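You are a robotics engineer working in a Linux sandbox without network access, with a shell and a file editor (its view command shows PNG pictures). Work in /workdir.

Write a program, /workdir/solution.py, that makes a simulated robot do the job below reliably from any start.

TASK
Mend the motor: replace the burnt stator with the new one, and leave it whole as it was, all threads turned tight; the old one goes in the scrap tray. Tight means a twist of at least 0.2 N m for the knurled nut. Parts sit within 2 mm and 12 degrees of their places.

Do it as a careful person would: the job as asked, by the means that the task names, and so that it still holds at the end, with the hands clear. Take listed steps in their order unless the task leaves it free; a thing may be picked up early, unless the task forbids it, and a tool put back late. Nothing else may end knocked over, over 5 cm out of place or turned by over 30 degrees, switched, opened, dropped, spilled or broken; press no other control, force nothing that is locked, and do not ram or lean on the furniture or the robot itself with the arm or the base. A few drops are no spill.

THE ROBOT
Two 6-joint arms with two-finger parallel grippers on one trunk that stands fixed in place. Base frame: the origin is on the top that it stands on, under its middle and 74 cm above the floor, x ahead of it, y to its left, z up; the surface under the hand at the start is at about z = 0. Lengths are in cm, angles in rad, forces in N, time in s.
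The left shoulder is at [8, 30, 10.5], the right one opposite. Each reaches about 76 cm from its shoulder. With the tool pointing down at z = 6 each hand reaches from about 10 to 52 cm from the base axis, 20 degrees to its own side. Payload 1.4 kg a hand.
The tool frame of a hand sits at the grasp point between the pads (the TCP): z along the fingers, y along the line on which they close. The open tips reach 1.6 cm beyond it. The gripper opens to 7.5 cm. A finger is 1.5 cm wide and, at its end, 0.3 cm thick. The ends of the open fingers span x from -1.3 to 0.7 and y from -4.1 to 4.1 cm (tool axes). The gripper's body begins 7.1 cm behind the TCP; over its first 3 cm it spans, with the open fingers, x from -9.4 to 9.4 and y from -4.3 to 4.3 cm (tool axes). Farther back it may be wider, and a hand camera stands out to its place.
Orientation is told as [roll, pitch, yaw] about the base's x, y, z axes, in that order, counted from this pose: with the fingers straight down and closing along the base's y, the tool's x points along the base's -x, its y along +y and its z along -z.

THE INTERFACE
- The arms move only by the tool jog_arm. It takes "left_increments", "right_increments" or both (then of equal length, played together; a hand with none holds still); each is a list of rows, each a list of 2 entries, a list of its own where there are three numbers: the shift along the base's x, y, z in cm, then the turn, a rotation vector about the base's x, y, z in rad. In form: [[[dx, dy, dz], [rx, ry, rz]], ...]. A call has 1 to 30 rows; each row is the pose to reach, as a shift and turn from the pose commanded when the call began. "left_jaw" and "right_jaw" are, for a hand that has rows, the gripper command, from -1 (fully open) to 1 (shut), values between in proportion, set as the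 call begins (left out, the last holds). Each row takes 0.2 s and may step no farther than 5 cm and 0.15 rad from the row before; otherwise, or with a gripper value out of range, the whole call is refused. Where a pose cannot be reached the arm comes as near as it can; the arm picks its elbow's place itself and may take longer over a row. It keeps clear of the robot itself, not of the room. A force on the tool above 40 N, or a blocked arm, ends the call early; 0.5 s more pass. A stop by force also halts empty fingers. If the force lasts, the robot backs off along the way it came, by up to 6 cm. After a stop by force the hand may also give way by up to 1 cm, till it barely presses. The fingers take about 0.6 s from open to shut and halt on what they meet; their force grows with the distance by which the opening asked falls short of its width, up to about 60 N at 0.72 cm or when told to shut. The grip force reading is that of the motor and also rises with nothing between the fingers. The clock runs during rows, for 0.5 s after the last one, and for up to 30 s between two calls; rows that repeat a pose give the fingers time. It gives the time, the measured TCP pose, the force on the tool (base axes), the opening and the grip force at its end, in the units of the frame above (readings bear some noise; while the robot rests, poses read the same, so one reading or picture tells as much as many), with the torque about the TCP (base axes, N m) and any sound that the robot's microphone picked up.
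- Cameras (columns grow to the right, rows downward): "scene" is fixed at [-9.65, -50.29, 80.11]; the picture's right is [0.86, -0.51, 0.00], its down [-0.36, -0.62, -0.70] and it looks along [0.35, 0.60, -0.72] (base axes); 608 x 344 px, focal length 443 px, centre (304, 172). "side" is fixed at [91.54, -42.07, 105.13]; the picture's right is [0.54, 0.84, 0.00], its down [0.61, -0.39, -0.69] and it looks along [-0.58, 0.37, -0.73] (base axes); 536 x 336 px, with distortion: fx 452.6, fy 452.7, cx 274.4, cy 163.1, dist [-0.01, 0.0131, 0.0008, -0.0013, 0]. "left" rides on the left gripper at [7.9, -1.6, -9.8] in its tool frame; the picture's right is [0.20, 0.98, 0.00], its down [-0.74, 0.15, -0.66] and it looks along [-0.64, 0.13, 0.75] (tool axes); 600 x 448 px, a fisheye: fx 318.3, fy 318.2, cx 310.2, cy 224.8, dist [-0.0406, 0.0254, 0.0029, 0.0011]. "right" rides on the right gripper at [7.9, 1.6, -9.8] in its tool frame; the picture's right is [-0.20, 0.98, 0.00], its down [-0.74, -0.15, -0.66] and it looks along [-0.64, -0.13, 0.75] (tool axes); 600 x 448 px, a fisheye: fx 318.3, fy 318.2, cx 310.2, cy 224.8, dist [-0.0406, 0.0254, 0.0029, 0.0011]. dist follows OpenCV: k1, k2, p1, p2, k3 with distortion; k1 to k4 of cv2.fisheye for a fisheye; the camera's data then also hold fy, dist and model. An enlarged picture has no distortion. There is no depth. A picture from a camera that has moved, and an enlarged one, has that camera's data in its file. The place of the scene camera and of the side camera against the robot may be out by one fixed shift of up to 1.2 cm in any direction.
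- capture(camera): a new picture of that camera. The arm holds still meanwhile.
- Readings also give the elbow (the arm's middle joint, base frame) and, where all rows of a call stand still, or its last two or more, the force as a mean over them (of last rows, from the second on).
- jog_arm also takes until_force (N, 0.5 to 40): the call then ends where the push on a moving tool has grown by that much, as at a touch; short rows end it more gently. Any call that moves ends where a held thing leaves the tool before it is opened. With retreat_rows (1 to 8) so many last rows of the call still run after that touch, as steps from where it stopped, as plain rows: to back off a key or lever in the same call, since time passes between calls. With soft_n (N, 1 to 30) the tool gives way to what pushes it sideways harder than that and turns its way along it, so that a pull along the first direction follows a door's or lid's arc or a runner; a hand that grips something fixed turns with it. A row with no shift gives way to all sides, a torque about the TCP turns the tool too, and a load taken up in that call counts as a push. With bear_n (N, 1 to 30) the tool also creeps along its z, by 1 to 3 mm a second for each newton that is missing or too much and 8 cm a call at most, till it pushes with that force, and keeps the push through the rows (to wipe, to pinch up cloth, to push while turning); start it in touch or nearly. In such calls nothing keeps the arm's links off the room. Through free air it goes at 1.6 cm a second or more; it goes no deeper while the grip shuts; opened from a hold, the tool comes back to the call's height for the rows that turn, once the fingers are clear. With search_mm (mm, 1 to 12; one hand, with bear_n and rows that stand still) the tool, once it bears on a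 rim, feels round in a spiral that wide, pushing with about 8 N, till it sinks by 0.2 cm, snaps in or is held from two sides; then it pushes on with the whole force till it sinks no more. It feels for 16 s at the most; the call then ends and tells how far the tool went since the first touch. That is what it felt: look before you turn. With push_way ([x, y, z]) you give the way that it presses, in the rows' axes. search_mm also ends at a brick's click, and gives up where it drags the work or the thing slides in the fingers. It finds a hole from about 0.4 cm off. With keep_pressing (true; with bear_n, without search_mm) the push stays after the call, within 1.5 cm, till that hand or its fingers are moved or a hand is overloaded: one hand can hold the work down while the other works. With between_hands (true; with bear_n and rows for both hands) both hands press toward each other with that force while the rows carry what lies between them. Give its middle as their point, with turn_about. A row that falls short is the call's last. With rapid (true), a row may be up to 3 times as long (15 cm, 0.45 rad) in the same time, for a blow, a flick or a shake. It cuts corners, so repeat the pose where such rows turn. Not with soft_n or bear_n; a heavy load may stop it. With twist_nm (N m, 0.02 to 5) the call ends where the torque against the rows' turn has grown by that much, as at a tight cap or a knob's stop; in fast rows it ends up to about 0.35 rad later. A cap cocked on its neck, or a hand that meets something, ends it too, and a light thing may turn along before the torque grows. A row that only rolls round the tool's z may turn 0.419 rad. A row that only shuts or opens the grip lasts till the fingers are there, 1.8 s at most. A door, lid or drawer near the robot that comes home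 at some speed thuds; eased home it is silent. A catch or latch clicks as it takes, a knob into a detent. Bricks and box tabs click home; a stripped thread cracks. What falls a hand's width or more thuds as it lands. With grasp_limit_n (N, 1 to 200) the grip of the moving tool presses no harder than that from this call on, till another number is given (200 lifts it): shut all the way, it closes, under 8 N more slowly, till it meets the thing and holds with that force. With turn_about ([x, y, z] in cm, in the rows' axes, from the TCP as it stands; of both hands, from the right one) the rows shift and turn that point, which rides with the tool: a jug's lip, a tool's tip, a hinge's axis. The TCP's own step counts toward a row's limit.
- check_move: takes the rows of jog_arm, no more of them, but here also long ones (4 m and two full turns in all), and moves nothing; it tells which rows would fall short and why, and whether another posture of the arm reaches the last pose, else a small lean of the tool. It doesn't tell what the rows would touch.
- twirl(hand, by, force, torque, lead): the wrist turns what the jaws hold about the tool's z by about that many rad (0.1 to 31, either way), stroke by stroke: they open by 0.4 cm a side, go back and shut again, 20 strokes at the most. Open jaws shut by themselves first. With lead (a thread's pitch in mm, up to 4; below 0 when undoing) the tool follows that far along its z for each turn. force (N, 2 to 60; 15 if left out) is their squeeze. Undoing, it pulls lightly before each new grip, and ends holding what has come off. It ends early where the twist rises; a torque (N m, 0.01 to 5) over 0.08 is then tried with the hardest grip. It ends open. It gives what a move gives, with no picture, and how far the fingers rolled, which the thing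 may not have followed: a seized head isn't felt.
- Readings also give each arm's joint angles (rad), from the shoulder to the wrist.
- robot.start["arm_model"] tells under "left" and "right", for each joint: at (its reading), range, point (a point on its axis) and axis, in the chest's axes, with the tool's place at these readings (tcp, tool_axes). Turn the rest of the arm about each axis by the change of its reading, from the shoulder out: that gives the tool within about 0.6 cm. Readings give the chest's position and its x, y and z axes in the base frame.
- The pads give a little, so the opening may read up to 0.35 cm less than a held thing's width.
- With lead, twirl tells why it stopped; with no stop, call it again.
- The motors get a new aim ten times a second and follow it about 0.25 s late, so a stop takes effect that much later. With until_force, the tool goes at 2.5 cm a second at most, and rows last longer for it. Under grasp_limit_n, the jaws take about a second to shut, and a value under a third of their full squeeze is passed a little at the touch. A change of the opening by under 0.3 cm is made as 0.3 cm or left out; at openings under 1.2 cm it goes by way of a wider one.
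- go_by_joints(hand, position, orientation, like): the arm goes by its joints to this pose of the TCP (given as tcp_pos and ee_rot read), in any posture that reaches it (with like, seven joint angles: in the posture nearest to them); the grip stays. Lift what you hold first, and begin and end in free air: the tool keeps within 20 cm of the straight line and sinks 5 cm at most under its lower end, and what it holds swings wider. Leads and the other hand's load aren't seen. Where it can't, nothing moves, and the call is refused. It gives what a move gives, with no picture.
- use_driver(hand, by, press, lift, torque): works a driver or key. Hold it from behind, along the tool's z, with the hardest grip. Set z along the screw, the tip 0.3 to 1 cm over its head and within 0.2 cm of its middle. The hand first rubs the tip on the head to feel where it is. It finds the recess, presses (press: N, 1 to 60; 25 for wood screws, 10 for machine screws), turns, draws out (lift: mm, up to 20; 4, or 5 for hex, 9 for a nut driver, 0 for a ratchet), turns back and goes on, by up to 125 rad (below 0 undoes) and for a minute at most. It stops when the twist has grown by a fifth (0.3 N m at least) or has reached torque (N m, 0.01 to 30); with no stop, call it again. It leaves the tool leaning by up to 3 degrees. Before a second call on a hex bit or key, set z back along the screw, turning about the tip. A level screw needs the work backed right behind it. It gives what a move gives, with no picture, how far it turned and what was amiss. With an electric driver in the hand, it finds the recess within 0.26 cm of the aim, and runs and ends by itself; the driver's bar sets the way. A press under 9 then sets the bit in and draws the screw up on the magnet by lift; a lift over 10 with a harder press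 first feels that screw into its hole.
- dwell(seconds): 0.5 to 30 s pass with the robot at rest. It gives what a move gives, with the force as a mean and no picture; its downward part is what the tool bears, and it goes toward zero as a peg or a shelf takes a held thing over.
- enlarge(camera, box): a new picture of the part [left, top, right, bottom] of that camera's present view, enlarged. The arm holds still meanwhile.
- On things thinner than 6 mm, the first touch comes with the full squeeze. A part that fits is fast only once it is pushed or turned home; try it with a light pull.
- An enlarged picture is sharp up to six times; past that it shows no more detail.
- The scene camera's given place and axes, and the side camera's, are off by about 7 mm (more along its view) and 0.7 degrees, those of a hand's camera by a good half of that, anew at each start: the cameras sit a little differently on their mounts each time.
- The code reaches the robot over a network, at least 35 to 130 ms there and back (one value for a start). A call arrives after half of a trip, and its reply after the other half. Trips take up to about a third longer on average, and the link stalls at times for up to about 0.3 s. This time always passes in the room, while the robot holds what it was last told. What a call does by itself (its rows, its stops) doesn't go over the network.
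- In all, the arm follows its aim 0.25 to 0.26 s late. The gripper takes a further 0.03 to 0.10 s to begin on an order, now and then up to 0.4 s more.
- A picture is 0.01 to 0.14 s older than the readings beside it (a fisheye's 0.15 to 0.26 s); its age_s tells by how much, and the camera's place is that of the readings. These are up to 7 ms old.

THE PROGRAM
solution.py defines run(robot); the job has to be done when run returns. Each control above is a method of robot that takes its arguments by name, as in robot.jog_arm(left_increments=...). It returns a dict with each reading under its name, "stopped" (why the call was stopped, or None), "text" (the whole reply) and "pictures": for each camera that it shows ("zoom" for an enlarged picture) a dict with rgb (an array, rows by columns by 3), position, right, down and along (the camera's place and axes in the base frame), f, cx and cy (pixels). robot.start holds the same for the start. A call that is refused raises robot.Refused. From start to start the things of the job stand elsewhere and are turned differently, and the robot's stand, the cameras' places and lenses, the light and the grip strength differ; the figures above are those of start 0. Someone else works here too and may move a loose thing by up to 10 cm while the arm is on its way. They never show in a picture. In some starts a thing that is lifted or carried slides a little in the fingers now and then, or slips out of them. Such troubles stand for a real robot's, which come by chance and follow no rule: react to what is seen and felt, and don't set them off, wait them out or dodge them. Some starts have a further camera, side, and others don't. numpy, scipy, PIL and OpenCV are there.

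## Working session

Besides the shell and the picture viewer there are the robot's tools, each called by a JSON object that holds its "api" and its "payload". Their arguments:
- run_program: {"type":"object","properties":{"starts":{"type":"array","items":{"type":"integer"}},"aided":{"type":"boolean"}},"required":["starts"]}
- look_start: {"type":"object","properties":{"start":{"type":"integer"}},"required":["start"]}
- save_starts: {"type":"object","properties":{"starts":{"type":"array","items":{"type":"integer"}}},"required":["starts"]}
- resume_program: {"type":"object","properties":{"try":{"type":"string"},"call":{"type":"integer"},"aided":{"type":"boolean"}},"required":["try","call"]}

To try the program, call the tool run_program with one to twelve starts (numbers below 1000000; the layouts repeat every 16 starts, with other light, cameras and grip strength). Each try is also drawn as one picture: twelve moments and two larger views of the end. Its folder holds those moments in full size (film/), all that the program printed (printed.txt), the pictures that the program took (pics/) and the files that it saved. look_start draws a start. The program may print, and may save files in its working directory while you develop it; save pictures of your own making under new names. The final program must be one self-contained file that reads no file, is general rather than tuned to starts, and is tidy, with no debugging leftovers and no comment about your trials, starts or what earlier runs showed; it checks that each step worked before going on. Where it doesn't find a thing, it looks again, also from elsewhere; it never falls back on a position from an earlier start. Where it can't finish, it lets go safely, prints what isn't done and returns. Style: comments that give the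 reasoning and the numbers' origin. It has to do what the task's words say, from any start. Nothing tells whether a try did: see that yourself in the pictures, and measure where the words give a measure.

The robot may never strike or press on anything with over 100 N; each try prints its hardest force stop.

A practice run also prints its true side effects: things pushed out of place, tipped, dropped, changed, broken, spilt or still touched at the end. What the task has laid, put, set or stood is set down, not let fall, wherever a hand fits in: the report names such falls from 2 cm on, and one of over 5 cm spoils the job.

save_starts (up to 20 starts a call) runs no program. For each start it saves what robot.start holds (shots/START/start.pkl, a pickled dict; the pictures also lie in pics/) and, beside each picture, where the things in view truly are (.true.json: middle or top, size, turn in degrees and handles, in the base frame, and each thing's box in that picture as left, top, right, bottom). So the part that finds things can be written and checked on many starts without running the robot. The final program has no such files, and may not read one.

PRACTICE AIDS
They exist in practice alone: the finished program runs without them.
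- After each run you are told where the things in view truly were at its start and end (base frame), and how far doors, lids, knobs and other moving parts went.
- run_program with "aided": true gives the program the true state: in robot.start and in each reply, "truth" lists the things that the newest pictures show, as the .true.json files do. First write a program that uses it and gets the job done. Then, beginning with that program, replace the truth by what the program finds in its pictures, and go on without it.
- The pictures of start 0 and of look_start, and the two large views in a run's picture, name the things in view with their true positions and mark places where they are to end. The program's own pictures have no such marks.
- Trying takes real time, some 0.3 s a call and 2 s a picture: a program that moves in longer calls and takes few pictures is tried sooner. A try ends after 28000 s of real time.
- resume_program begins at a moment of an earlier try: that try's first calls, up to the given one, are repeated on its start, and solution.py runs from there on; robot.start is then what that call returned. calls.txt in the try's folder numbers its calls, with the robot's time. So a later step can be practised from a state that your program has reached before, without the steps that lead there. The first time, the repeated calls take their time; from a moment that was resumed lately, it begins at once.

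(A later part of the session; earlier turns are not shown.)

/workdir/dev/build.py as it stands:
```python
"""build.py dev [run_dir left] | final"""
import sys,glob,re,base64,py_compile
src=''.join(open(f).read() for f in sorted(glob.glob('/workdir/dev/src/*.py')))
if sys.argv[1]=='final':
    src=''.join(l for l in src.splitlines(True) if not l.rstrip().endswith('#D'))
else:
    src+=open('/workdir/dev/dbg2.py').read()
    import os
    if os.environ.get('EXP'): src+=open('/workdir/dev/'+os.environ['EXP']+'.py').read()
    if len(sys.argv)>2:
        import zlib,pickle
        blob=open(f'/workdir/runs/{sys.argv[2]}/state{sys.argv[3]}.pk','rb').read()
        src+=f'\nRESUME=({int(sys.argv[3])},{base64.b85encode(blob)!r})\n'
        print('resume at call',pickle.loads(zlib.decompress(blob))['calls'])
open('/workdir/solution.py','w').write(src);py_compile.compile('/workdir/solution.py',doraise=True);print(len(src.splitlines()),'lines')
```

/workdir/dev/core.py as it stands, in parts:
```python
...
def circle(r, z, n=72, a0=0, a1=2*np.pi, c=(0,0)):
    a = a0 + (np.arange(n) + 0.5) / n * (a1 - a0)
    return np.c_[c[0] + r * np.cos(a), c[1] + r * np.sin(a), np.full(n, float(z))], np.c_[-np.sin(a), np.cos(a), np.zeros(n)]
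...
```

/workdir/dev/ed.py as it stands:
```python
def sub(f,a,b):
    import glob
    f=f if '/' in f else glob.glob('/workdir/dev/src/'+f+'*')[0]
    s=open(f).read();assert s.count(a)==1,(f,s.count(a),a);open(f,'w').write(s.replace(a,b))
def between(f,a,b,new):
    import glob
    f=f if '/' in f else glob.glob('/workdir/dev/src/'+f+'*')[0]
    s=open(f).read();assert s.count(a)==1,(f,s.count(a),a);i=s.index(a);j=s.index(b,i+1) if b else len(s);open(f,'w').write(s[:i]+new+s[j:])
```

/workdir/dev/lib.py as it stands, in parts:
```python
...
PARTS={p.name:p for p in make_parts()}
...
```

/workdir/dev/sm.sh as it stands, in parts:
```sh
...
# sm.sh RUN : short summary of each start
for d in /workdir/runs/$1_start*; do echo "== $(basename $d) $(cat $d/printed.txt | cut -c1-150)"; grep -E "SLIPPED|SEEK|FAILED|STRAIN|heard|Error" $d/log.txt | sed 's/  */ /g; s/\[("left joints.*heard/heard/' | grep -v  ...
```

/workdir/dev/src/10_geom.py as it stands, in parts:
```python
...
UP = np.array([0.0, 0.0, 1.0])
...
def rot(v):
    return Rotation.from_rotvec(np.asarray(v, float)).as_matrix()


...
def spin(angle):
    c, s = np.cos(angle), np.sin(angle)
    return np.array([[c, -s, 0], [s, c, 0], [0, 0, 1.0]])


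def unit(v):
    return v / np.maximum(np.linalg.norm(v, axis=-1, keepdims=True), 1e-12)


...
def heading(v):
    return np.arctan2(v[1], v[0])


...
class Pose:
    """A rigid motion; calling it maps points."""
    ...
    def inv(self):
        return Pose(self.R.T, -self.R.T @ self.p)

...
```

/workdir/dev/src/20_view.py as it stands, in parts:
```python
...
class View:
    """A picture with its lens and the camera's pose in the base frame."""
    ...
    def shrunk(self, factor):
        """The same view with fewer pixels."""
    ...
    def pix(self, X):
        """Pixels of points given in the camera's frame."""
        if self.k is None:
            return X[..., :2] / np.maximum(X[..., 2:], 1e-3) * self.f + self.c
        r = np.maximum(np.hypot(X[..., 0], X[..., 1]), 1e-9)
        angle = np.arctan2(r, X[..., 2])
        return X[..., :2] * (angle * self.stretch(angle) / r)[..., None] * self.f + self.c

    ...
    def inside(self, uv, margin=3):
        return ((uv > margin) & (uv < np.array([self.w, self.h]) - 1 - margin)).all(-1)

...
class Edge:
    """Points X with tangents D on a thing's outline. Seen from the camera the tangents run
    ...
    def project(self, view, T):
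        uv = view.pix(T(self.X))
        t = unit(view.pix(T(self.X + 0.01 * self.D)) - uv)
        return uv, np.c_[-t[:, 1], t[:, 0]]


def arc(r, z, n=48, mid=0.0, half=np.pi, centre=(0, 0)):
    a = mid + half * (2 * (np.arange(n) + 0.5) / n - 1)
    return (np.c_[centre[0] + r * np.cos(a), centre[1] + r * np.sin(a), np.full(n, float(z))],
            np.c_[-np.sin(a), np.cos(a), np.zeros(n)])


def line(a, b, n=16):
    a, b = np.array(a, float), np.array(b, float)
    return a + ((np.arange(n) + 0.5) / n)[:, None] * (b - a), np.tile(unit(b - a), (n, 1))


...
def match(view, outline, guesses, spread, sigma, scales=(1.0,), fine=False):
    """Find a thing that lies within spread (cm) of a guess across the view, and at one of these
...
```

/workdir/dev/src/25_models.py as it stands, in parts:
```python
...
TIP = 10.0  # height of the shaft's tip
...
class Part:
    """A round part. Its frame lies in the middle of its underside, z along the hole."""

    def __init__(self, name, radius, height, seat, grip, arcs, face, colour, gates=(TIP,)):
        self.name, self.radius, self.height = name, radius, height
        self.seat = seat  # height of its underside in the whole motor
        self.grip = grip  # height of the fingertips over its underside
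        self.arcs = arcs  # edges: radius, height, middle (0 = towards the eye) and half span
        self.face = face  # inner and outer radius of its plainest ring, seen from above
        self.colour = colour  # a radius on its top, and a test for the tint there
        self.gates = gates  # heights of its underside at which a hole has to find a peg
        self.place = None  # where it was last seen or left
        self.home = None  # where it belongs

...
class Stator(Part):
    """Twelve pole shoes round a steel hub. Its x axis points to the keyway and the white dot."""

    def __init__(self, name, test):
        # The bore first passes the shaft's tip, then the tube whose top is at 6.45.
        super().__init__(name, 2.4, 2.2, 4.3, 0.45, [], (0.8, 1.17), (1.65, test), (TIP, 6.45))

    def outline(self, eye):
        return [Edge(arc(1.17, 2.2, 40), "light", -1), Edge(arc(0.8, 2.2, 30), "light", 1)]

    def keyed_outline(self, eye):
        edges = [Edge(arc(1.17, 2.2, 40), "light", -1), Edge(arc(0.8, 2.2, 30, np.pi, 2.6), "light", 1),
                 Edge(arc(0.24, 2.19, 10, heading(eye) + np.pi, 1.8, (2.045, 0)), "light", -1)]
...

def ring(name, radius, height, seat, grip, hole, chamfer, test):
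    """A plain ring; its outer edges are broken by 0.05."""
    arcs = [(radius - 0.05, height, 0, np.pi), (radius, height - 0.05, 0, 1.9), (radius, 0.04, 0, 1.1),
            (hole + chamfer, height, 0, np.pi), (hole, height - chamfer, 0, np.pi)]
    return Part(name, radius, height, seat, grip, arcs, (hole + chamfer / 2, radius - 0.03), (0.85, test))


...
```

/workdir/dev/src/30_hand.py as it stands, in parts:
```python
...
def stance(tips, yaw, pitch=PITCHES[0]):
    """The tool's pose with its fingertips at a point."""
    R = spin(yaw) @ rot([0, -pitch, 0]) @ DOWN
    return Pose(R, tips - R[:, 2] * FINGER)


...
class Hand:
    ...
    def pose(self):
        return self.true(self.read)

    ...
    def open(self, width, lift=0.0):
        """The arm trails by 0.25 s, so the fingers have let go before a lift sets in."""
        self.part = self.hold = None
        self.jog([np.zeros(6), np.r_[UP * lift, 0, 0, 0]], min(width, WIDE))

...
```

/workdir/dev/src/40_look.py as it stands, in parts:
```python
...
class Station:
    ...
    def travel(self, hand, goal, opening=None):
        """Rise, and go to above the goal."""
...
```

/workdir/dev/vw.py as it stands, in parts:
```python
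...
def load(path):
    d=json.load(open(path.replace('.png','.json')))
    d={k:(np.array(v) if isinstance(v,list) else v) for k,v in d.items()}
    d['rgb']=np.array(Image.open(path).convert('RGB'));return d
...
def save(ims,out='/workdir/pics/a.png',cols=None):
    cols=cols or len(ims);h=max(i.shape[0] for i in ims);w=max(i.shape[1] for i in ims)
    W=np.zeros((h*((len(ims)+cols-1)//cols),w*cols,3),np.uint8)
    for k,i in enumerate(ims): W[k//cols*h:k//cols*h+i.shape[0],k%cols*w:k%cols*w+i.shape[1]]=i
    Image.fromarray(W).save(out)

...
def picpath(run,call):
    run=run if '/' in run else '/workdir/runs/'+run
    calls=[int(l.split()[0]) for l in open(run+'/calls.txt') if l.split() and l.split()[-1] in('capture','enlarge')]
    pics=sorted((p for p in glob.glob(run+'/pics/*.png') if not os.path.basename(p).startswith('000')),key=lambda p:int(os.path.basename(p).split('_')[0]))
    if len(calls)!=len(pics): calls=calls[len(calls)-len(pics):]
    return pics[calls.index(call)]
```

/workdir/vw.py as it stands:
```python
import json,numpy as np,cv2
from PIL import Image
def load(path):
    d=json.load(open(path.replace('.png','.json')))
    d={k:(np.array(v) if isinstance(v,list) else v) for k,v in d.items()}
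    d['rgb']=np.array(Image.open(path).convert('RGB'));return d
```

```bash
cd /workdir/dev; python3 - <<'E'
from ed import *
between('/workdir/dev/exp_lay.py',"        job.travel(job.left,stance(job.bench.motor.p","        job.off=","        t=next(t for t in job.left.robot.start['truth'] if 'bell' in t['name'])\n")
E
EXP=exp_lay python3 build.py dev
```

```text
1790 lines
```

{"api": "run_program", "payload": {"starts": [3,7,10,13], "aided": true}}

```text
start 3: the program ran to its end; ended at 884 s after 649 calls; force stops 0; side effects: none; picture: runs/023_start3/film.png
truly, at the start (base frame, cm): new stator middle [44.8, 28.4, 1.1], turned -99.0 degrees; brass spacer middle [36.0, 18.0, 7.0], turned -90.0 degrees; purple rotor bell middle [36.0, 18.0, 6.1], turned -90.0 degrees; red collar middle [36.0, 18.0, 8.7], turned -90.0 degrees; knurled nut middle [36.0, 18.0, 9.8], turned -90.0 degrees; burnt stator middle [36.0, 18.0, 5.4], turned -90.0 degrees; mend scrap top [28.9, -17.6, 0.4], turned -77.0 degrees; scrap tray middle [28.9, -17.6, 1.1], turned -77.0 degrees; leaflet middle [61.2, 24.4, 13.3], turned -90.0 degrees
truly, at the end (base frame, cm): new stator middle [35.1, 38.5, 2.4], turned -127.0 degrees; purple rotor bell middle [30.4, 45.7, 2.9], turned -179.0 degrees; red collar middle [34.5, 25.3, 1.1], turned 1.0 degrees; knurled nut middle [25.9, 55.2, 0.7], turned 0.0 degrees; burnt stator middle [35.0, 10.0, 1.8], turned -78.0 degrees; mend scrap top [28.9, -17.6, 0.4], turned -77.0 degrees; scrap tray middle [28.9, -17.6, 1.1], turned -77.0 degrees; leaflet middle [61.2, 24.4, 13.3], turned -90.0 degrees

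start 7: the program ran to its end; ended at 714 s after 556 calls; force stops 0; side effects: none; picture: runs/023_start7/film.png
truly, at the start (base frame, cm): new stator middle [28.0, -3.6, 1.1], turned 121.0 degrees; purple rotor bell middle [36.0, 8.0, 6.1], turned -90.0 degrees; red collar middle [36.0, 8.0, 8.7], turned -90.0 degrees; knurled nut middle [36.0, 8.0, 9.8], turned -90.0 degrees; burnt stator middle [36.0, 8.0, 5.4], turned -90.0 degrees; mend scrap top [37.9, -26.4, 0.4], turned -70.0 degrees; scrap tray middle [37.9, -26.4, 1.1], turned -70.0 degrees; leaflet middle [54.0, 21.8, 13.3], turned -89.0 degrees
truly, at the end (base frame, cm): new stator middle [33.9, 16.0, 1.8], turned 135.0 degrees; brass spacer middle [26.2, 16.3, 0.5], turned -90.0 degrees; purple rotor bell middle [28.8, 38.4, 2.9], turned 0.0 degrees; red collar middle [29.8, 30.0, 1.3], turned 138.0 degrees; knurled nut middle [35.6, 0.5, 1.3], turned -90.0 degrees; burnt stator middle [21.3, 3.6, 2.4], turned -138.0 degrees; mend scrap top [37.9, -26.4, 0.4], turned -70.0 degrees; scrap tray middle [37.9, -26.4, 1.1], turned -70.0 degrees; leaflet middle [54.0, 21.8, 13.3], turned -89.0 degrees

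start 10: the program ran to its end; ended at 703 s after 512 calls; force stops 0; side effects: none; picture: runs/023_start10/film.png
truly, at the start (base frame, cm): new stator middle [23.1, -1.2, 1.1], turned -91.0 degrees; brass spacer middle [26.0, 13.0, 7.0], turned -90.0 degrees; purple rotor bell middle [26.0, 13.0, 6.1], turned -90.0 degrees; red collar middle [26.0, 13.0, 8.7], turned -90.0 degrees; knurled nut middle [26.0, 13.0, 9.8], turned -90.0 degrees; burnt stator middle [26.0, 13.0, 5.4], turned -90.0 degrees; mend scrap top [31.6, -22.5, 0.4], turned -98.0 degrees; scrap tray middle [31.6, -22.5, 1.1], turned -98.0 degrees; leaflet middle [46.6, 26.0, 13.3], turned -85.0 degrees
truly, at the end (base frame, cm): new stator middle [1.0, 51.6, 2.4], turned 40.0 degrees; brass spacer middle [26.3, 43.0, 0.5], turned -30.0 degrees; purple rotor bell middle [18.7, 56.5, 2.2], turned 0.0 degrees; red collar middle [30.8, 22.5, 0.5], turned -64.0 degrees; knurled nut middle [24.7, 5.7, 1.4], turned -40.0 degrees; burnt stator middle [15.8, -7.4, 1.1], turned -90.0 degrees; mend scrap top [31.6, -22.5, 0.4], turned -98.0 degrees; scrap tray middle [31.6, -22.5, 1.1], turned -98.0 degrees; leaflet middle [46.6, 26.0, 13.3], turned -85.0 degrees

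start 13: the program ran to its end; ended at 634 s after 459 calls; force stops 0; side effects: none; picture: runs/023_start13/film.png
truly, at the start (base frame, cm): new stator middle [36.8, 8.7, 1.1], turned -120.0 degrees; brass spacer middle [36.0, 23.0, 7.0], turned -90.0 degrees; purple rotor bell middle [36.0, 23.0, 6.1], turned -90.0 degrees; red collar middle [36.0, 23.0, 8.7], turned -90.0 degrees; knurled nut middle [36.0, 23.0, 9.8], turned -90.0 degrees; burnt stator middle [36.0, 23.0, 5.4], turned -90.0 degrees; mend scrap top [23.2, -7.2, 0.4], turned -92.0 degrees; leaflet middle [55.1, 32.4, 13.3], turned -89.0 degrees; scrap tray middle [23.2, -7.2, 1.1], turned -92.0 degrees
truly, at the end (base frame, cm): new stator middle [32.9, 15.7, 2.0], turned -158.0 degrees; purple rotor bell middle [24.7, 42.5, 2.9], turned 175.0 degrees; red collar middle [32.3, 43.3, 0.5], turned -60.0 degrees; knurled nut middle [37.2, 30.4, 1.4], turned -67.0 degrees; burnt stator middle [23.1, 7.9, 1.1], turned -151.0 degrees; mend scrap top [23.2, -7.2, 0.4], turned -92.0 degrees; leaflet middle [55.1, 32.4, 13.3], turned -89.0 degrees; scrap tray middle [23.2, -7.2, 1.1], turned -92.0 degrees
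```

```bash
cd /workdir/dev; for s in 3 7 10 13; do echo == $s; cat ../runs/023_start$s/printed.txt; grep -E "LAID|EXP|SET (nut|collar|bell|spacer|burnt)" ../runs/023_start$s/log.txt | sed "s/'name.*'centre'/c/; s/'size.*'yaw'/yaw/; s/, 'foot.*//" | cut -c1-100 | awk '/SET/{printf "%s ", $0; next}{print}' | sed 's/\[[0-9]* [0-9]*s\] SET//g; s/  */ /g'; done
cat > sh.py <<'E'
from lib import *
def shots(run):
    out=[]
    with open(f'/workdir/runs/{run}/shots.pk','rb') as f:
        while True:
            try: d=pickle.load(f)
            except EOFError: break
            d['run']=run;d['pose']=Pose(*d['pose']);out.append(d)
    return out
ALL=[d for r in sorted(glob.glob('/workdir/runs/*/shots.pk')) for d in shots(r.split('/')[3])]
def zoom(d):
    v=View(load(picpath(d['run'],d['call']+1)));v.pose=d['pose'];return v
def raw(d):
    v=View(load(picpath(d['run'],d['call'])));v.pose=d['pose'];return v
E
python3 - <<'E'
import os;os.chdir('/workdir/dev');import sys;sys.path.insert(0,'.')
from sh import *
print(len(ALL))
seen={};ims=[]
for d in ALL:
    k=(d['run'],d['name']);seen[k]=seen.get(k,0)+1
    if d['truth'] and d['truth']['tilt']>5 and seen[k] in(1,3):
        im=cv2.resize(zoom(d).rgb.astype(np.uint8),(200,200),interpolation=cv2.INTER_AREA);cv2.putText(im,f"{d['run'][9:]}:{d['call']} t{d['truth']['tilt']}",(3,12),0,0.4,(255,255,0));ims.append(im)
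save(ims,cols=7)
E
```

```text
== 3
 nut left [36. 32. 0.] collar left [34. 40. 0.] bell left [30. 48. 0.] spacer left [30. 30. 0.] burnt stator left [20. 2. 0.] nut left [26. 56. 0.] [352 490s] EXP trouble nut slipped out of the fingers
[381 528s] LAID lean collar {c: [34.5, 25.3, 1.1], yaw: 1.0, 'tilt': 37
[420 584s] LAID lay bell {c: [30.4, 45.7, 2.9], yaw: -179.0, 'tilt': 90
 spacer left [14. 58. 0.] spacer left [14. 58. 0.] [519 713s] LAID lay spacer {c: [11.8, 56.3, 1.1], yaw: 26.0, 'tilt': 90
[558 766s] LAID lean burnt stator {c: [35.0, 10.0, 1.8], yaw: -78.0, 'tilt': 20
[629 853s] LAID lay new stator {c: [35.1, 38.5, 2.4], yaw: -127.0, 'tilt': 90
== 7
 nut left [30. 22. 0.] collar left [30. 30. 0.] bell left [30. 40. 0.] spacer left [26. 16. 0.] burnt stator left [20. 2. 0.] [355 455s] LAID lean nut {c: [35.6, 0.5, 1.3], yaw: -90.0, 'tilt': 35
[395 510s] LAID lay collar {c: [29.8, 30.0, 1.3], yaw: 138.0, 'tilt': 90
[439 565s] LAID lay bell {c: [28.8, 38.4, 2.9], yaw: 0.0, 'tilt': 90
[462 597s] EXP trouble the left hand does not get to where it should: None
[491 631s] LAID lay burnt stator {c: [21.3, 3.6, 2.4], yaw: -138.0, 'tilt': 90
[534 686s] LAID lean new stator {c: [33.9, 16.0, 1.8], yaw: 135.0, 'tilt': 20
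== 10
 nut left [22. 50. 0.] collar left [26. 56. 0.] bell left [18. 58. 0.] spacer left [26. 44. 0.] burnt stator left [16. -8. 0.] [300 426s] LAID lean nut {c: [24.7, 5.7, 1.4], yaw: -40.0, 'tilt': 39
[367 510s] EXP trouble the left hand does not get to where it should: None
[372 514s] EXP trouble the left hand does not get to where it should: None
 burnt stator right [16. -8. 0.] [438 601s] EXP trouble burnt stator slipped out of the fingers
[495 679s] LAID lay new stator {c: [1.0, 51.6, 2.4], yaw: 40.0, 'tilt': 90
== 13
 nut left [32. 36. 0.] collar left [32. 44. 0.] bell left [24. 46. 0.] spacer left [30. 52. 0.] burnt stator left [22. 6. 0.] [317 450s] LAID lean nut {c: [37.2, 30.4, 1.4], yaw: -67.0, 'tilt': 38
[340 483s] EXP trouble the left hand does not get to where it should: None
[381 535s] LAID lay bell {c: [24.7, 42.5, 2.9], yaw: 175.0, 'tilt': 90
[401 562s] EXP trouble the left hand does not get to where it should: None
[406 568s] EXP trouble the left hand does not get to where it should: None
[437 603s] LAID lean new stator {c: [32.9, 15.7, 2.0], yaw: -158.0, 'tilt': 27
88
```

View /workdir/pics/a.png

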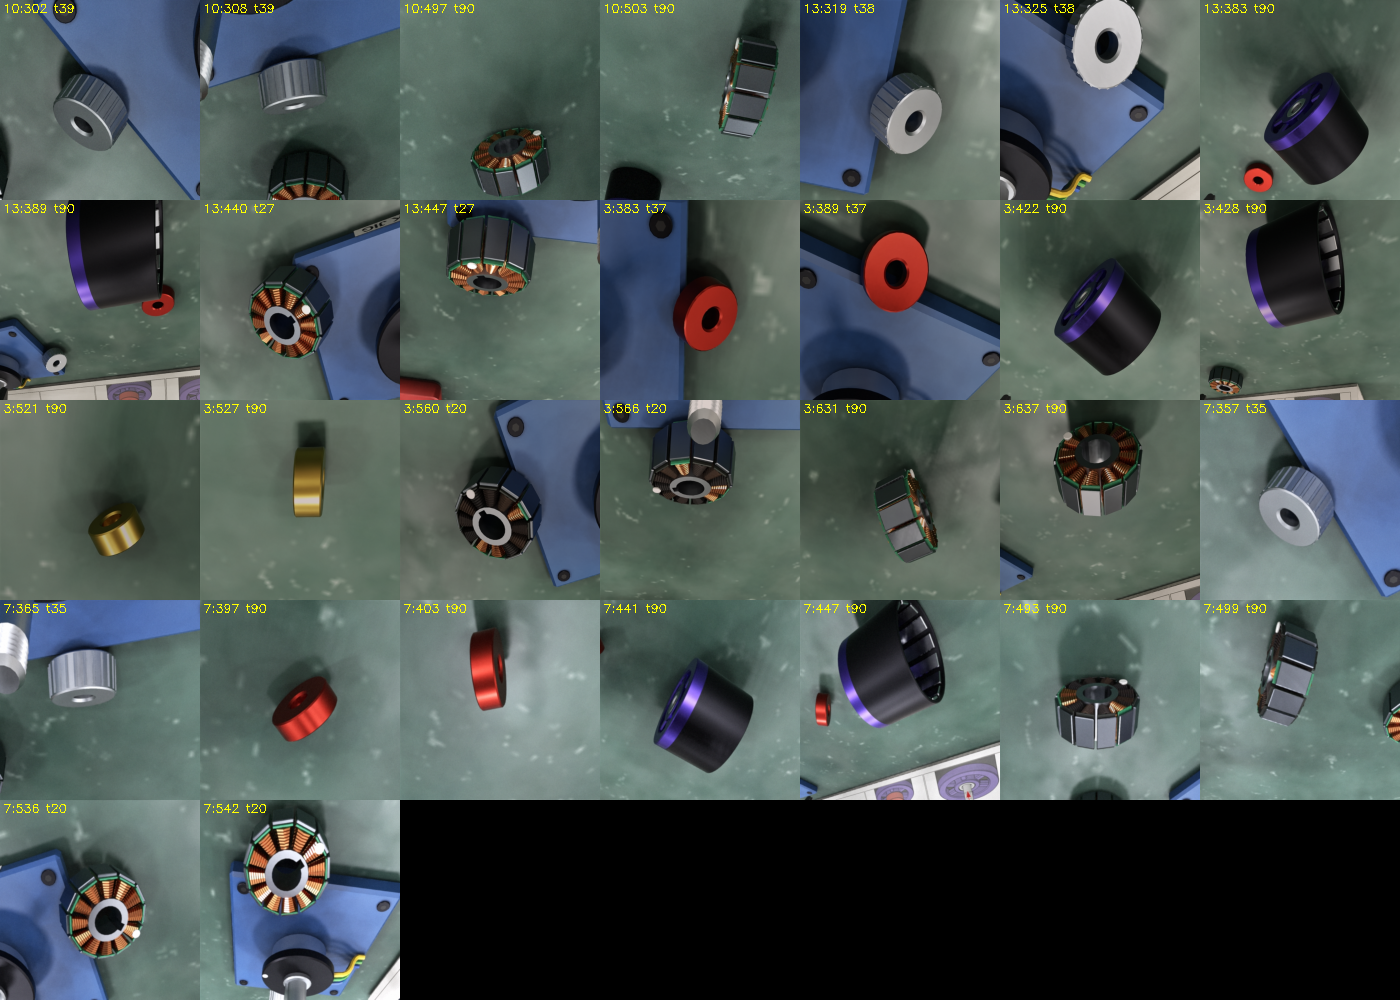

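```bash
cd /workdir/runs; for s in 7 10 13; do grep -B5 "EXP trouble the left" 023_start$s/log.txt | sed 's/  */ /g; s/\[ /[/g; s/T \[.*\] o/o/' | cut -c1-260 | head -13; done; grep -B4 "EXP trouble nut" 023_start3/log.txt | sed 's/  */ /g; s/\[ /[/g; s/T \[.*\] o/o/' | cut -c1-200
```

```text
[458 592s] jog l 30 [-0.31 -14.74 -2.87] tips [28.68 28.16 14.32] yaw -21 lag [-0.9 -4.19 -3.76] F [-1.5, 0.6, -0.9] o 4.06 
[459 594s] jog l 6 [-1.05 -1.81 -0.44] tips [27.62 26.05 13.75] yaw -8 lag [-0.97 -4.02 -3.62] F [2.1, -0.4, 1.4] o 4.06 
[460 595s] jog l 9 [-1.18 -9.3 -1.61] tips [27.5 25.47 13.76] yaw -4 lag [-2.05 -12.77 -5.24] F [-0.1, -0.2, 1.5] o 4.06 
[461 596s] jog l 9 [-1.08 -8.75 -1.62] tips [27.42 24.93 13.54] yaw 0 lag [-3.08 -21. -6.62] F [-3.0, 0.7, 0.3] o 4.06 
[462 597s] jog l 8 [-1.03 -8.24 -1.39] tips [27.1 23.83 13.23] yaw 7 lag [-3.85 -28.21 -7.68] F [0.5, -0.6, 0.4] o 4.06 
[462 597s] EXP trouble the left hand does not get to where it should: None
[363 507s] jog l 30 [-6.93 20.22 0.32] tips [28.1 28.61 12.56] yaw 75 lag [-4.97 15.51 0.39] F [-2.7, -2.4, -0.4] o 7.50 
[364 508s] jog l 18 [-4.64 12.81 0. ] tips [27.99 28.71 12.42] yaw 74 lag [-9.52 28.24 0.54] F [-2.1, -3.3, -1.0] o 7.50 
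[365 509s] jog l 20 [-9.61 28.13 -0.01] tips [27.9 28.89 12.32] yaw 74 lag [-19.03 56.19 0.62] F [-0.4, -1.5, -0.4] o 7.50 
[366 509s] jog l 20 [-9.52 27.95 0.09] tips [27.8 28.99 12.21] yaw 73 lag [-28.46 84.04 0.81] F [-0.5, -0.8, -0.3] o 7.50 
[367 510s] jog l 20 [-9.43 27.85 0.19] tips [27.69 29.1 12.15] yaw 72 lag [-37.79 111.78 1.06] F [-0.6, -2.5, 0.5] o 7.50 
[367 510s] EXP trouble the left hand does not get to where it should: None
--
[368 511s] jog l 30 [-3.5 11.97 0.26] tips [27.67 29.06 12.12] yaw 72 lag [-41.28 123.79 1.34] F [-0.6, 0.7, -1.6] o 4.73 
[369 512s] jog l 3 [2.05 1.44 0. ] tips [28.47 29.6 12.07] yaw 73 lag [-40.01 124.7 1.39] F [-0.2, -1.7, -0.7] o 4.14 
[370 513s] jog l 17 [-2.22 12.92 0.33] tips [28.45 29.61 11.91] yaw 72 lag [-42.24 137.61 1.87] F [-2.3, -2.5, -1.6] o 4.14 
[371 514s] jog l 17 [-2.22 12.91 0.49] tips [28.36 29.66 11.87] yaw 71 lag [-44.37 150.47 2.4 ] F [-2.1, -1.4, 0.7] o 4.14 
[372 514s] jog l 17 [-2.13 12.86 0.53] tips [28.39 29.76 11.74] yaw 70 lag [-46.54 163.24 3.06] F [-3.6, -0.5, -1.0] o 4.14 
[372 514s] EXP trouble the left hand does not get to where it should: None
[336 480s] jog l 30 [4.53 10.27 -3.48] tips [30.17 37.07 13.99] yaw 24 lag [1.87 6.25 -1.81] F [-2.7, -0.5, -2.6] o 4.70 
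[337 481s] jog l 2 [0. 0. 0.] tips [30.17 37.05 14. ] yaw 24 lag [1.87 6.27 -1.82] F [-3.1, -0.3, -1.7] o 4.70 
[338 482s] jog l 11 [2.12 6.3 -1.86] tips [30.17 37.35 13.63] yaw 20 lag [3.95 12.31 -3.32] F [0.9, 1.6, 1.0] o 4.70 
[339 483s] jog l 11 [2.09 6.03 -1.49] tips [30.2 37.62 13.43] yaw 17 lag [5.99 18.1 -4.61] F [-2.4, -0.7, -2.6] o 4.70 
[340 483s] jog l 10 [2.04 5.79 -1.29] tips [30.36 37.98 13.1 ] yaw 13 lag [7.84 23.56 -5.57] F [0.4, 1.0, 0.2] o 4.70 
[340 483s] EXP trouble the left hand does not get to where it should: None
--
[397 559s] jog l 30 [7.39 7.16 -3.4 ] tips [25.49 47. 14.18] yaw 48 lag [1.44 40.86 -9.04] F [-4.3, -2.9, -3.6] o 4.12 
[398 560s] jog l 2 [0. 0. 0.] tips [25.49 47. 14.19] yaw 48 lag [1.44 40.86 -9.05] F [-2.3, -1.7, -3.5] o 4.12 
[399 561s] jog l 14 [4.85 4.2 -2.05] tips [25.6 46.96 13.9 ] yaw 44 lag [6.15 45.11 -10.82] F [-2.6, -2.4, -2.5] o 4.12 
[400 562s] jog l 14 [4.7 4.26 -1.76] tips [25.88 47.25 13.66] yaw 41 lag [10.55 49.1 -12.34] F [-3.7, -2.1, -1.9] o 4.12 
[401 562s] jog l 13 [4.4 3.99 -1.52] tips [25.99 47.4 13.42] yaw 37 lag [14.8 52.96 -13.62] F [-2.7, -2.4, -2.3] o 4.12 
[401 562s] EXP trouble the left hand does not get to where it should: None
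[349 486s] jog l 1 [0.04 -0.12 -0.19] tips [26.14 55.81 0.36] yaw 150 lag [0.01 -0.28 -0.15] F [-0.9, 1.7, 0.9] o 3.51 
[350 486s] jog l 1 [-0.09 -0.07 -0.02] tips [26.13 55.75 0.35] yaw 150 lag [-0.08 -0.29 -0.16] F [-1.5, -3.5, 1.6] o 3.51 
[351 488s] jog l 2 [0. 0. 0.] tips [26.06 55.65 0.36] yaw 150 lag [-0.02 -0.2 -0.17] F [0.3, -0.6, 0.4] o 2.60 
[352 490s] jog l 7 [0. -0. 3.85] tips [25.92 55.21 3.51] yaw 150 lag [-0.02 -0.2 -0.17] F [0.2, -1.0, 0.6] o 0.04 stopped in row 7 (left hand): the held thing left the tool; the commanded pose is now 
[352 490s] EXP trouble nut slipped out of the fingers
```

```bash
cd /workdir/dev; cat > e2.py <<'E'
from ed import *
sub('25','''def ring(name, radius''','''class Fallen(Part):
    """A part that leans on something or lies on its side. It stands in as an upright part, which is
    looked for and picked up like any other; its top has tipped towards this one's -x."""

    def __init__(self, part):
        super().__init__(part.name, part.radius, 2 * part.radius, None, part.radius, [], part.face, part.colour)
        self.part, self.tilt = part, None  # the true part, and its pose in this one's frame

    def outline(self, eye):
        """A plain cylinder, with the part's face on the end that shows."""
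        part, near = self.part, heading(eye)
        r, ends = part.radius - 0.03, [part.inset, part.height - part.inset]
        side = np.arccos(min(r / np.hypot(*eye[:2]), 1))
        shown = int(eye[2] > part.height / 2)
        edges = [Edge(arc(r, ends[shown], 40)), Edge(arc(r, ends[1 - shown], 20, near, side))]
        edges += [Edge(line(*[spin(near + s * side) @ [r, 0, z] for z in ends], 10)) for s in (-1, 1)]
        if abs(unit(eye - UP * ends[shown])[2]) > 0.3:
            edges += [Edge(arc(radius, part.height * shown, 12)) for radius in part.face if radius < r - 0.3]
        return edges

    def resting(self, yaw, lean):
        """The part's pose when it is tipped like that, with its middle over the origin."""
        part, R = self.part, spin(yaw) @ rot([0, -lean, 0])
        middle = part.radius * np.sin(lean) + part.height / 2 * abs(np.cos(lean))
        return Pose(R, UP * middle - R[:, 2] * part.height / 2)

    def find(self, view, guesses, spread, sigma, scales=(1.0,), shaft=0.0):
        part, ground = self.part, guesses[0]
        starts = [ground @ self.resting(2 * np.pi * k / n, lean)
                  for lean, n in ((0.35, 8), (0.7, 12), (1.15, 16), (np.pi / 2, 24)) for k in range(n)]
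        coarse = view.shrunk(PX / part.radius * ground.p[2] / view.f[0])
        T, agreement = match(coarse, self.outline, starts, spread, (0.7, 0.3, 0.01))
        return T, agreement

PX=40
def ring(name, radius''')
sub('25','''    """A round part. Its frame lies in the middle of its underside, z along the hole."""
''','''    """A round part. Its frame lies in the middle of its underside, z along the hole."""

    inset = 0.03  # its side ends this much short of its faces
''')
sub('25','''Its x axis points to the keyway and the white dot."""
''','''Its x axis points to the keyway and the white dot."""

    inset = 0.17
''')
E
python3 e2.py; cat > f1.py <<'E'
from sh import *
import lib
rng=np.random.default_rng(0);ims=[];rows=[]
for px in map(float,sys.argv[1].split(',')):
  lib.PX=px;rows=[];t0=time.time()
  for d in ALL:
    t=d['truth']
    if not t or t['tilt']<5: continue
    v=zoom(d);P=PARTS[d['name']];F=Fallen(P);c=d['c']
    if not v.inside(v.pix(v.pose.inv(c)),150): continue
    g=v.pose.inv@Pose(spin(rng.uniform(0,6)),c*[1,1,0]+np.r_[rng.uniform(-.5,.5,2),0])
    T,a=F.find(v,[g],1.3,None);W=v.pose@T;m=W(UP*P.height/2)
    lean=np.degrees(W.lean);e=abs(min(lean,180-lean)-t['tilt'])
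    rows.append((d['name'],a,e,np.linalg.norm(m-c),m[2]-c[2],d['kind'],d['run'][9:],d['call']))
    if len(sys.argv)>2 and (e>10 or a<0.6):
        im=v.rgb.astype(np.uint8).copy()
        for u in np.vstack([x.project(v,T)[0] for x in F.outline(T.inv.p)]): cv2.circle(im,tuple(int(x) for x in u),3,(0,255,255),-1)
        im=cv2.resize(im,(280,280),interpolation=cv2.INTER_AREA);cv2.putText(im,f"{d['run'][9:]}:{d['call']} {a:.2f} {e:.0f}",(3,12),0,0.4,(255,255,0));ims.append(im)
  print('px',px,(time.time()-t0)/len(rows))
  for n in PARTS:
    R=[r for r in rows if r[0]==n]
    if R: print(' ',n,len(R),'agree',np.percentile([r[1] for r in R],[0,20,50]),'tilt err',np.percentile([r[2] for r in R],[50,80,100]),'pos',np.percentile([r[3] for r in R],[50,80,100]),'dz',np.percentile([r[4] for r in R],[0,50,100]))
if ims: save(ims[:20],cols=5)
E
python3 f1.py 25,35,50,70
```

```text
px 25.0 0.18655624172904275
  nut 18 agree [0.72 0.78 0.87] tilt err [1.41 2.4  6.71] pos [0.46 0.74 1.36] dz [-0.65 -0.06  0.61]
  collar 12 agree [0.89 0.92 0.95] tilt err [1.35 2.09 3.1 ] pos [0.46 0.53 0.77] dz [-0.17  0.02  0.31]
  bell 17 agree [0.49 0.83 0.93] tilt err [ 1.02  1.68 20.91] pos [0.66 1.4  2.02] dz [-1.83  0.03  0.84]
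  spacer 6 agree [0.81 0.88 0.9 ] tilt err [1.88 3.68 4.36] pos [1.06 1.12 1.77] dz [0.48 0.62 0.97]
  burnt stator 12 agree [0.76 0.78 0.81] tilt err [1.74 2.49 4.11] pos [0.72 0.97 1.36] dz [-1.01 -0.48 -0.03]
  new stator 23 agree [0.45 0.69 0.78] tilt err [ 3.67  6.32 45.06] pos [0.88 1.18 1.84] dz [-1.17 -0.44  0.65]
px 35.0 0.200928964398124
  nut 18 agree [0.63 0.74 0.78] tilt err [ 1.97  4.55 16.18] pos [0.5  0.73 1.08] dz [-0.5  -0.12  0.52]
  collar 12 agree [0.81 0.88 0.92] tilt err [1.36 2.06 3.88] pos [0.46 0.54 0.81] dz [-0.19  0.04  0.41]
  bell 17 agree [0.36 0.57 0.93] tilt err [ 1.09  2.95 56.48] pos [0.67 1.05 1.44] dz [-0.5   0.02  0.84]
  spacer 6 agree [0.54 0.54 0.82] tilt err [ 1.72  4.21 78.97] pos [0.98 1.13 1.13] dz [0.01 0.53 0.98]
  burnt stator 12 agree [0.69 0.76 0.8 ] tilt err [1.77 2.47 3.62] pos [0.82 1.04 1.71] dz [-1.33 -0.5  -0.05]
  new stator 23 agree [0.41 0.6  0.76] tilt err [ 1.64  4.72 56.84] pos [0.87 1.07 1.95] dz [-1.18 -0.45  0.78]
px 50.0 0.2120905653996901
  nut 18 agree [0.42 0.72 0.76] tilt err [ 1.4   3.17 31.71] pos [0.44 0.76 1.29] dz [-0.85 -0.05  0.57]
  collar 12 agree [0.78 0.81 0.86] tilt err [1.4  1.9  3.59] pos [0.46 0.54 0.82] dz [-0.18  0.05  0.46]
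  bell 17 agree [0.38 0.75 0.92] tilt err [ 1.21  1.78 46.73] pos [0.7  1.3  1.57] dz [-0.29  0.13  0.65]
  spacer 6 agree [0.41 0.79 0.84] tilt err [ 3.7   4.37 43.76] pos [0.98 1.04 1.13] dz [0.3 0.7 1. ]
  burnt stator 12 agree [0.65 0.71 0.75] tilt err [ 2.22  3.25 21.84] pos [0.61 0.93 1.06] dz [-0.85 -0.36  0.04]
  new stator 23 agree [0.33 0.56 0.67] tilt err [ 1.89 14.17 50.43] pos [0.83 1.05 1.71] dz [-1.03 -0.43  0.84]
px 70.0 0.22252672639760104
  nut 18 agree [0.41 0.62 0.68] tilt err [ 1.14  3.75 12.95] pos [0.5  0.8  1.27] dz [-0.7  -0.07  1.18]
  collar 12 agree [0.65 0.74 0.78] tilt err [1.39 1.89 2.65] pos [0.45 0.57 0.81] dz [-0.15  0.04  0.47]
  bell 17 agree [0.25 0.62 0.89] tilt err [ 1.02  3.98 74.11] pos [0.66 1.46 1.95] dz [-0.13  0.14  1.4 ]
  spacer 6 agree [0.67 0.72 0.78] tilt err [3.13 3.76 4.3 ] pos [1.02 1.13 1.14] dz [0.46 0.72 1.01]
  burnt stator 12 agree [0.51 0.54 0.64] tilt err [ 0.47  1.68 17.62] pos [0.53 0.74 0.95] dz [-0.85 -0.18  0.05]
  new stator 23 agree [0.3  0.47 0.6 ] tilt err [ 2.88 22.62 47.69] pos [0.67 0.91 1.68] dz [-0.87 -0.26  1.04]
```

```bash
cd /workdir/dev; cat > e3.py <<'E'
from ed import *
sub('25','''    inset = 0.03  # its side ends this much short of its faces

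''','')
sub('25','''
    inset = 0.17
''','')
sub('25','''        self.place = None  # where it was last''','''        self.drum = (radius - 0.02, 0.03, height - 0.03)  # radius and ends of its side
        self.place = None  # where it was last''')
sub('25','''(1.65, test), (TIP, 6.45))
''','''(1.65, test), (TIP, 6.45))
        self.drum = (2.33, 0.17, 2.03)
''')
sub('25','''r, ends = part.radius - 0.03, [part.inset, part.height - part.inset]''','r, *ends = part.drum')
E
python3 e3.py; python3 f1.py 16,20,30; python3 f1.py 25 1
```

```text
px 16.0 0.19254592873833395
  nut 18 agree [0.74 0.86 0.9 ] tilt err [ 1.94  6.1  23.29] pos [0.52 1.11 1.51] dz [-1.01 -0.23  0.53]
  collar 12 agree [0.84 0.93 0.96] tilt err [1.08 1.65 3.57] pos [0.51 0.53 0.67] dz [-0.37 -0.11  0.24]
  bell 17 agree [0.6  0.81 0.91] tilt err [ 1.21  6.59 40.05] pos [0.65 1.39 1.95] dz [-0.57 -0.02  0.37]
  spacer 6 agree [0.9  0.91 0.93] tilt err [2.14 2.43 3.56] pos [1.04 1.12 1.44] dz [0.13 0.5  0.84]
  burnt stator 12 agree [0.79 0.84 0.85] tilt err [ 2.07  4.04 10.08] pos [0.58 0.77 0.95] dz [-0.59 -0.25  0.05]
  new stator 23 agree [0.49 0.7  0.78] tilt err [ 3.47 14.58 69.17] pos [0.74 1.09 2.22] dz [-1.13 -0.25  0.56]
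px 20.0 0.18979711695150894
  nut 18 agree [0.67 0.87 0.89] tilt err [1.74 2.91 9.93] pos [0.48 0.75 1.4 ] dz [-0.71 -0.21  0.52]
  collar 12 agree [0.88 0.9  0.95] tilt err [1.13 2.   3.46] pos [0.48 0.56 0.66] dz [-0.42 -0.14  0.23]
  bell 17 agree [0.48 0.77 0.91] tilt err [ 1.1   2.69 77.72] pos [0.67 1.42 1.77] dz [-1.41 -0.    0.73]
  spacer 6 agree [0.58 0.86 0.9 ] tilt err [ 1.33  3.55 80.04] pos [0.81 1.09 1.13] dz [-0.12  0.37  0.75]
  burnt stator 12 agree [0.77 0.82 0.84] tilt err [1.94 2.44 3.42] pos [0.6  0.87 1.37] dz [-0.83 -0.43 -0.08]
  new stator 23 agree [0.55 0.66 0.79] tilt err [ 2.29  5.72 53.58] pos [0.69 1.08 2.39] dz [-0.66 -0.3   0.76]
px 30.0 0.19473806565458124
  nut 18 agree [0.64 0.82 0.84] tilt err [ 1.49  4.45 10.22] pos [0.47 0.84 1.07] dz [-0.79 -0.15  0.75]
  collar 12 agree [0.86 0.9  0.93] tilt err [1.44 2.25 3.28] pos [0.47 0.57 0.72] dz [-0.31 -0.13  0.3 ]
  bell 17 agree [0.44 0.87 0.93] tilt err [ 0.97  1.61 46.76] pos [0.67 1.2  1.58] dz [-0.19  0.    0.95]
  spacer 6 agree [0.55 0.75 0.89] tilt err [ 3.11  4.5  22.77] pos [0.95 1.09 1.45] dz [0.35 0.6  1.31]
  burnt stator 12 agree [0.71 0.76 0.85] tilt err [1.68 2.51 3.57] pos [0.58 0.77 1.33] dz [-0.99 -0.28 -0.07]
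  new stator 23 agree [0.31 0.62 0.8 ] tilt err [ 1.42  3.68 46.2 ] pos [0.7  0.97 2.05] dz [-1.87 -0.21  0.98]
px 25.0 0.18735242973674426
  nut 18 agree [0.71 0.77 0.85] tilt err [1.56 3.09 7.82] pos [0.45 0.79 1.41] dz [-0.7  -0.16  0.57]
  collar 12 agree [0.89 0.92 0.94] tilt err [1.21 1.86 3.63] pos [0.48 0.56 0.71] dz [-0.33 -0.17  0.18]
  bell 17 agree [0.5  0.84 0.92] tilt err [ 1.09  2.78 74.41] pos [0.67 1.41 2.07] dz [-1.88 -0.    1.69]
  spacer 6 agree [0.8  0.88 0.9 ] tilt err [1.66 3.8  4.39] pos [1.05 1.13 1.65] dz [0.32 0.5  0.79]
  burnt stator 12 agree [0.76 0.78 0.83] tilt err [1.88 2.51 3.89] pos [0.58 0.78 1.54] dz [-0.91 -0.34  0.28]
  new stator 23 agree [0.38 0.68 0.78] tilt err [ 2.93 12.93 52.38] pos [0.77 1.04 1.84] dz [-1.26 -0.25  0.83]
```

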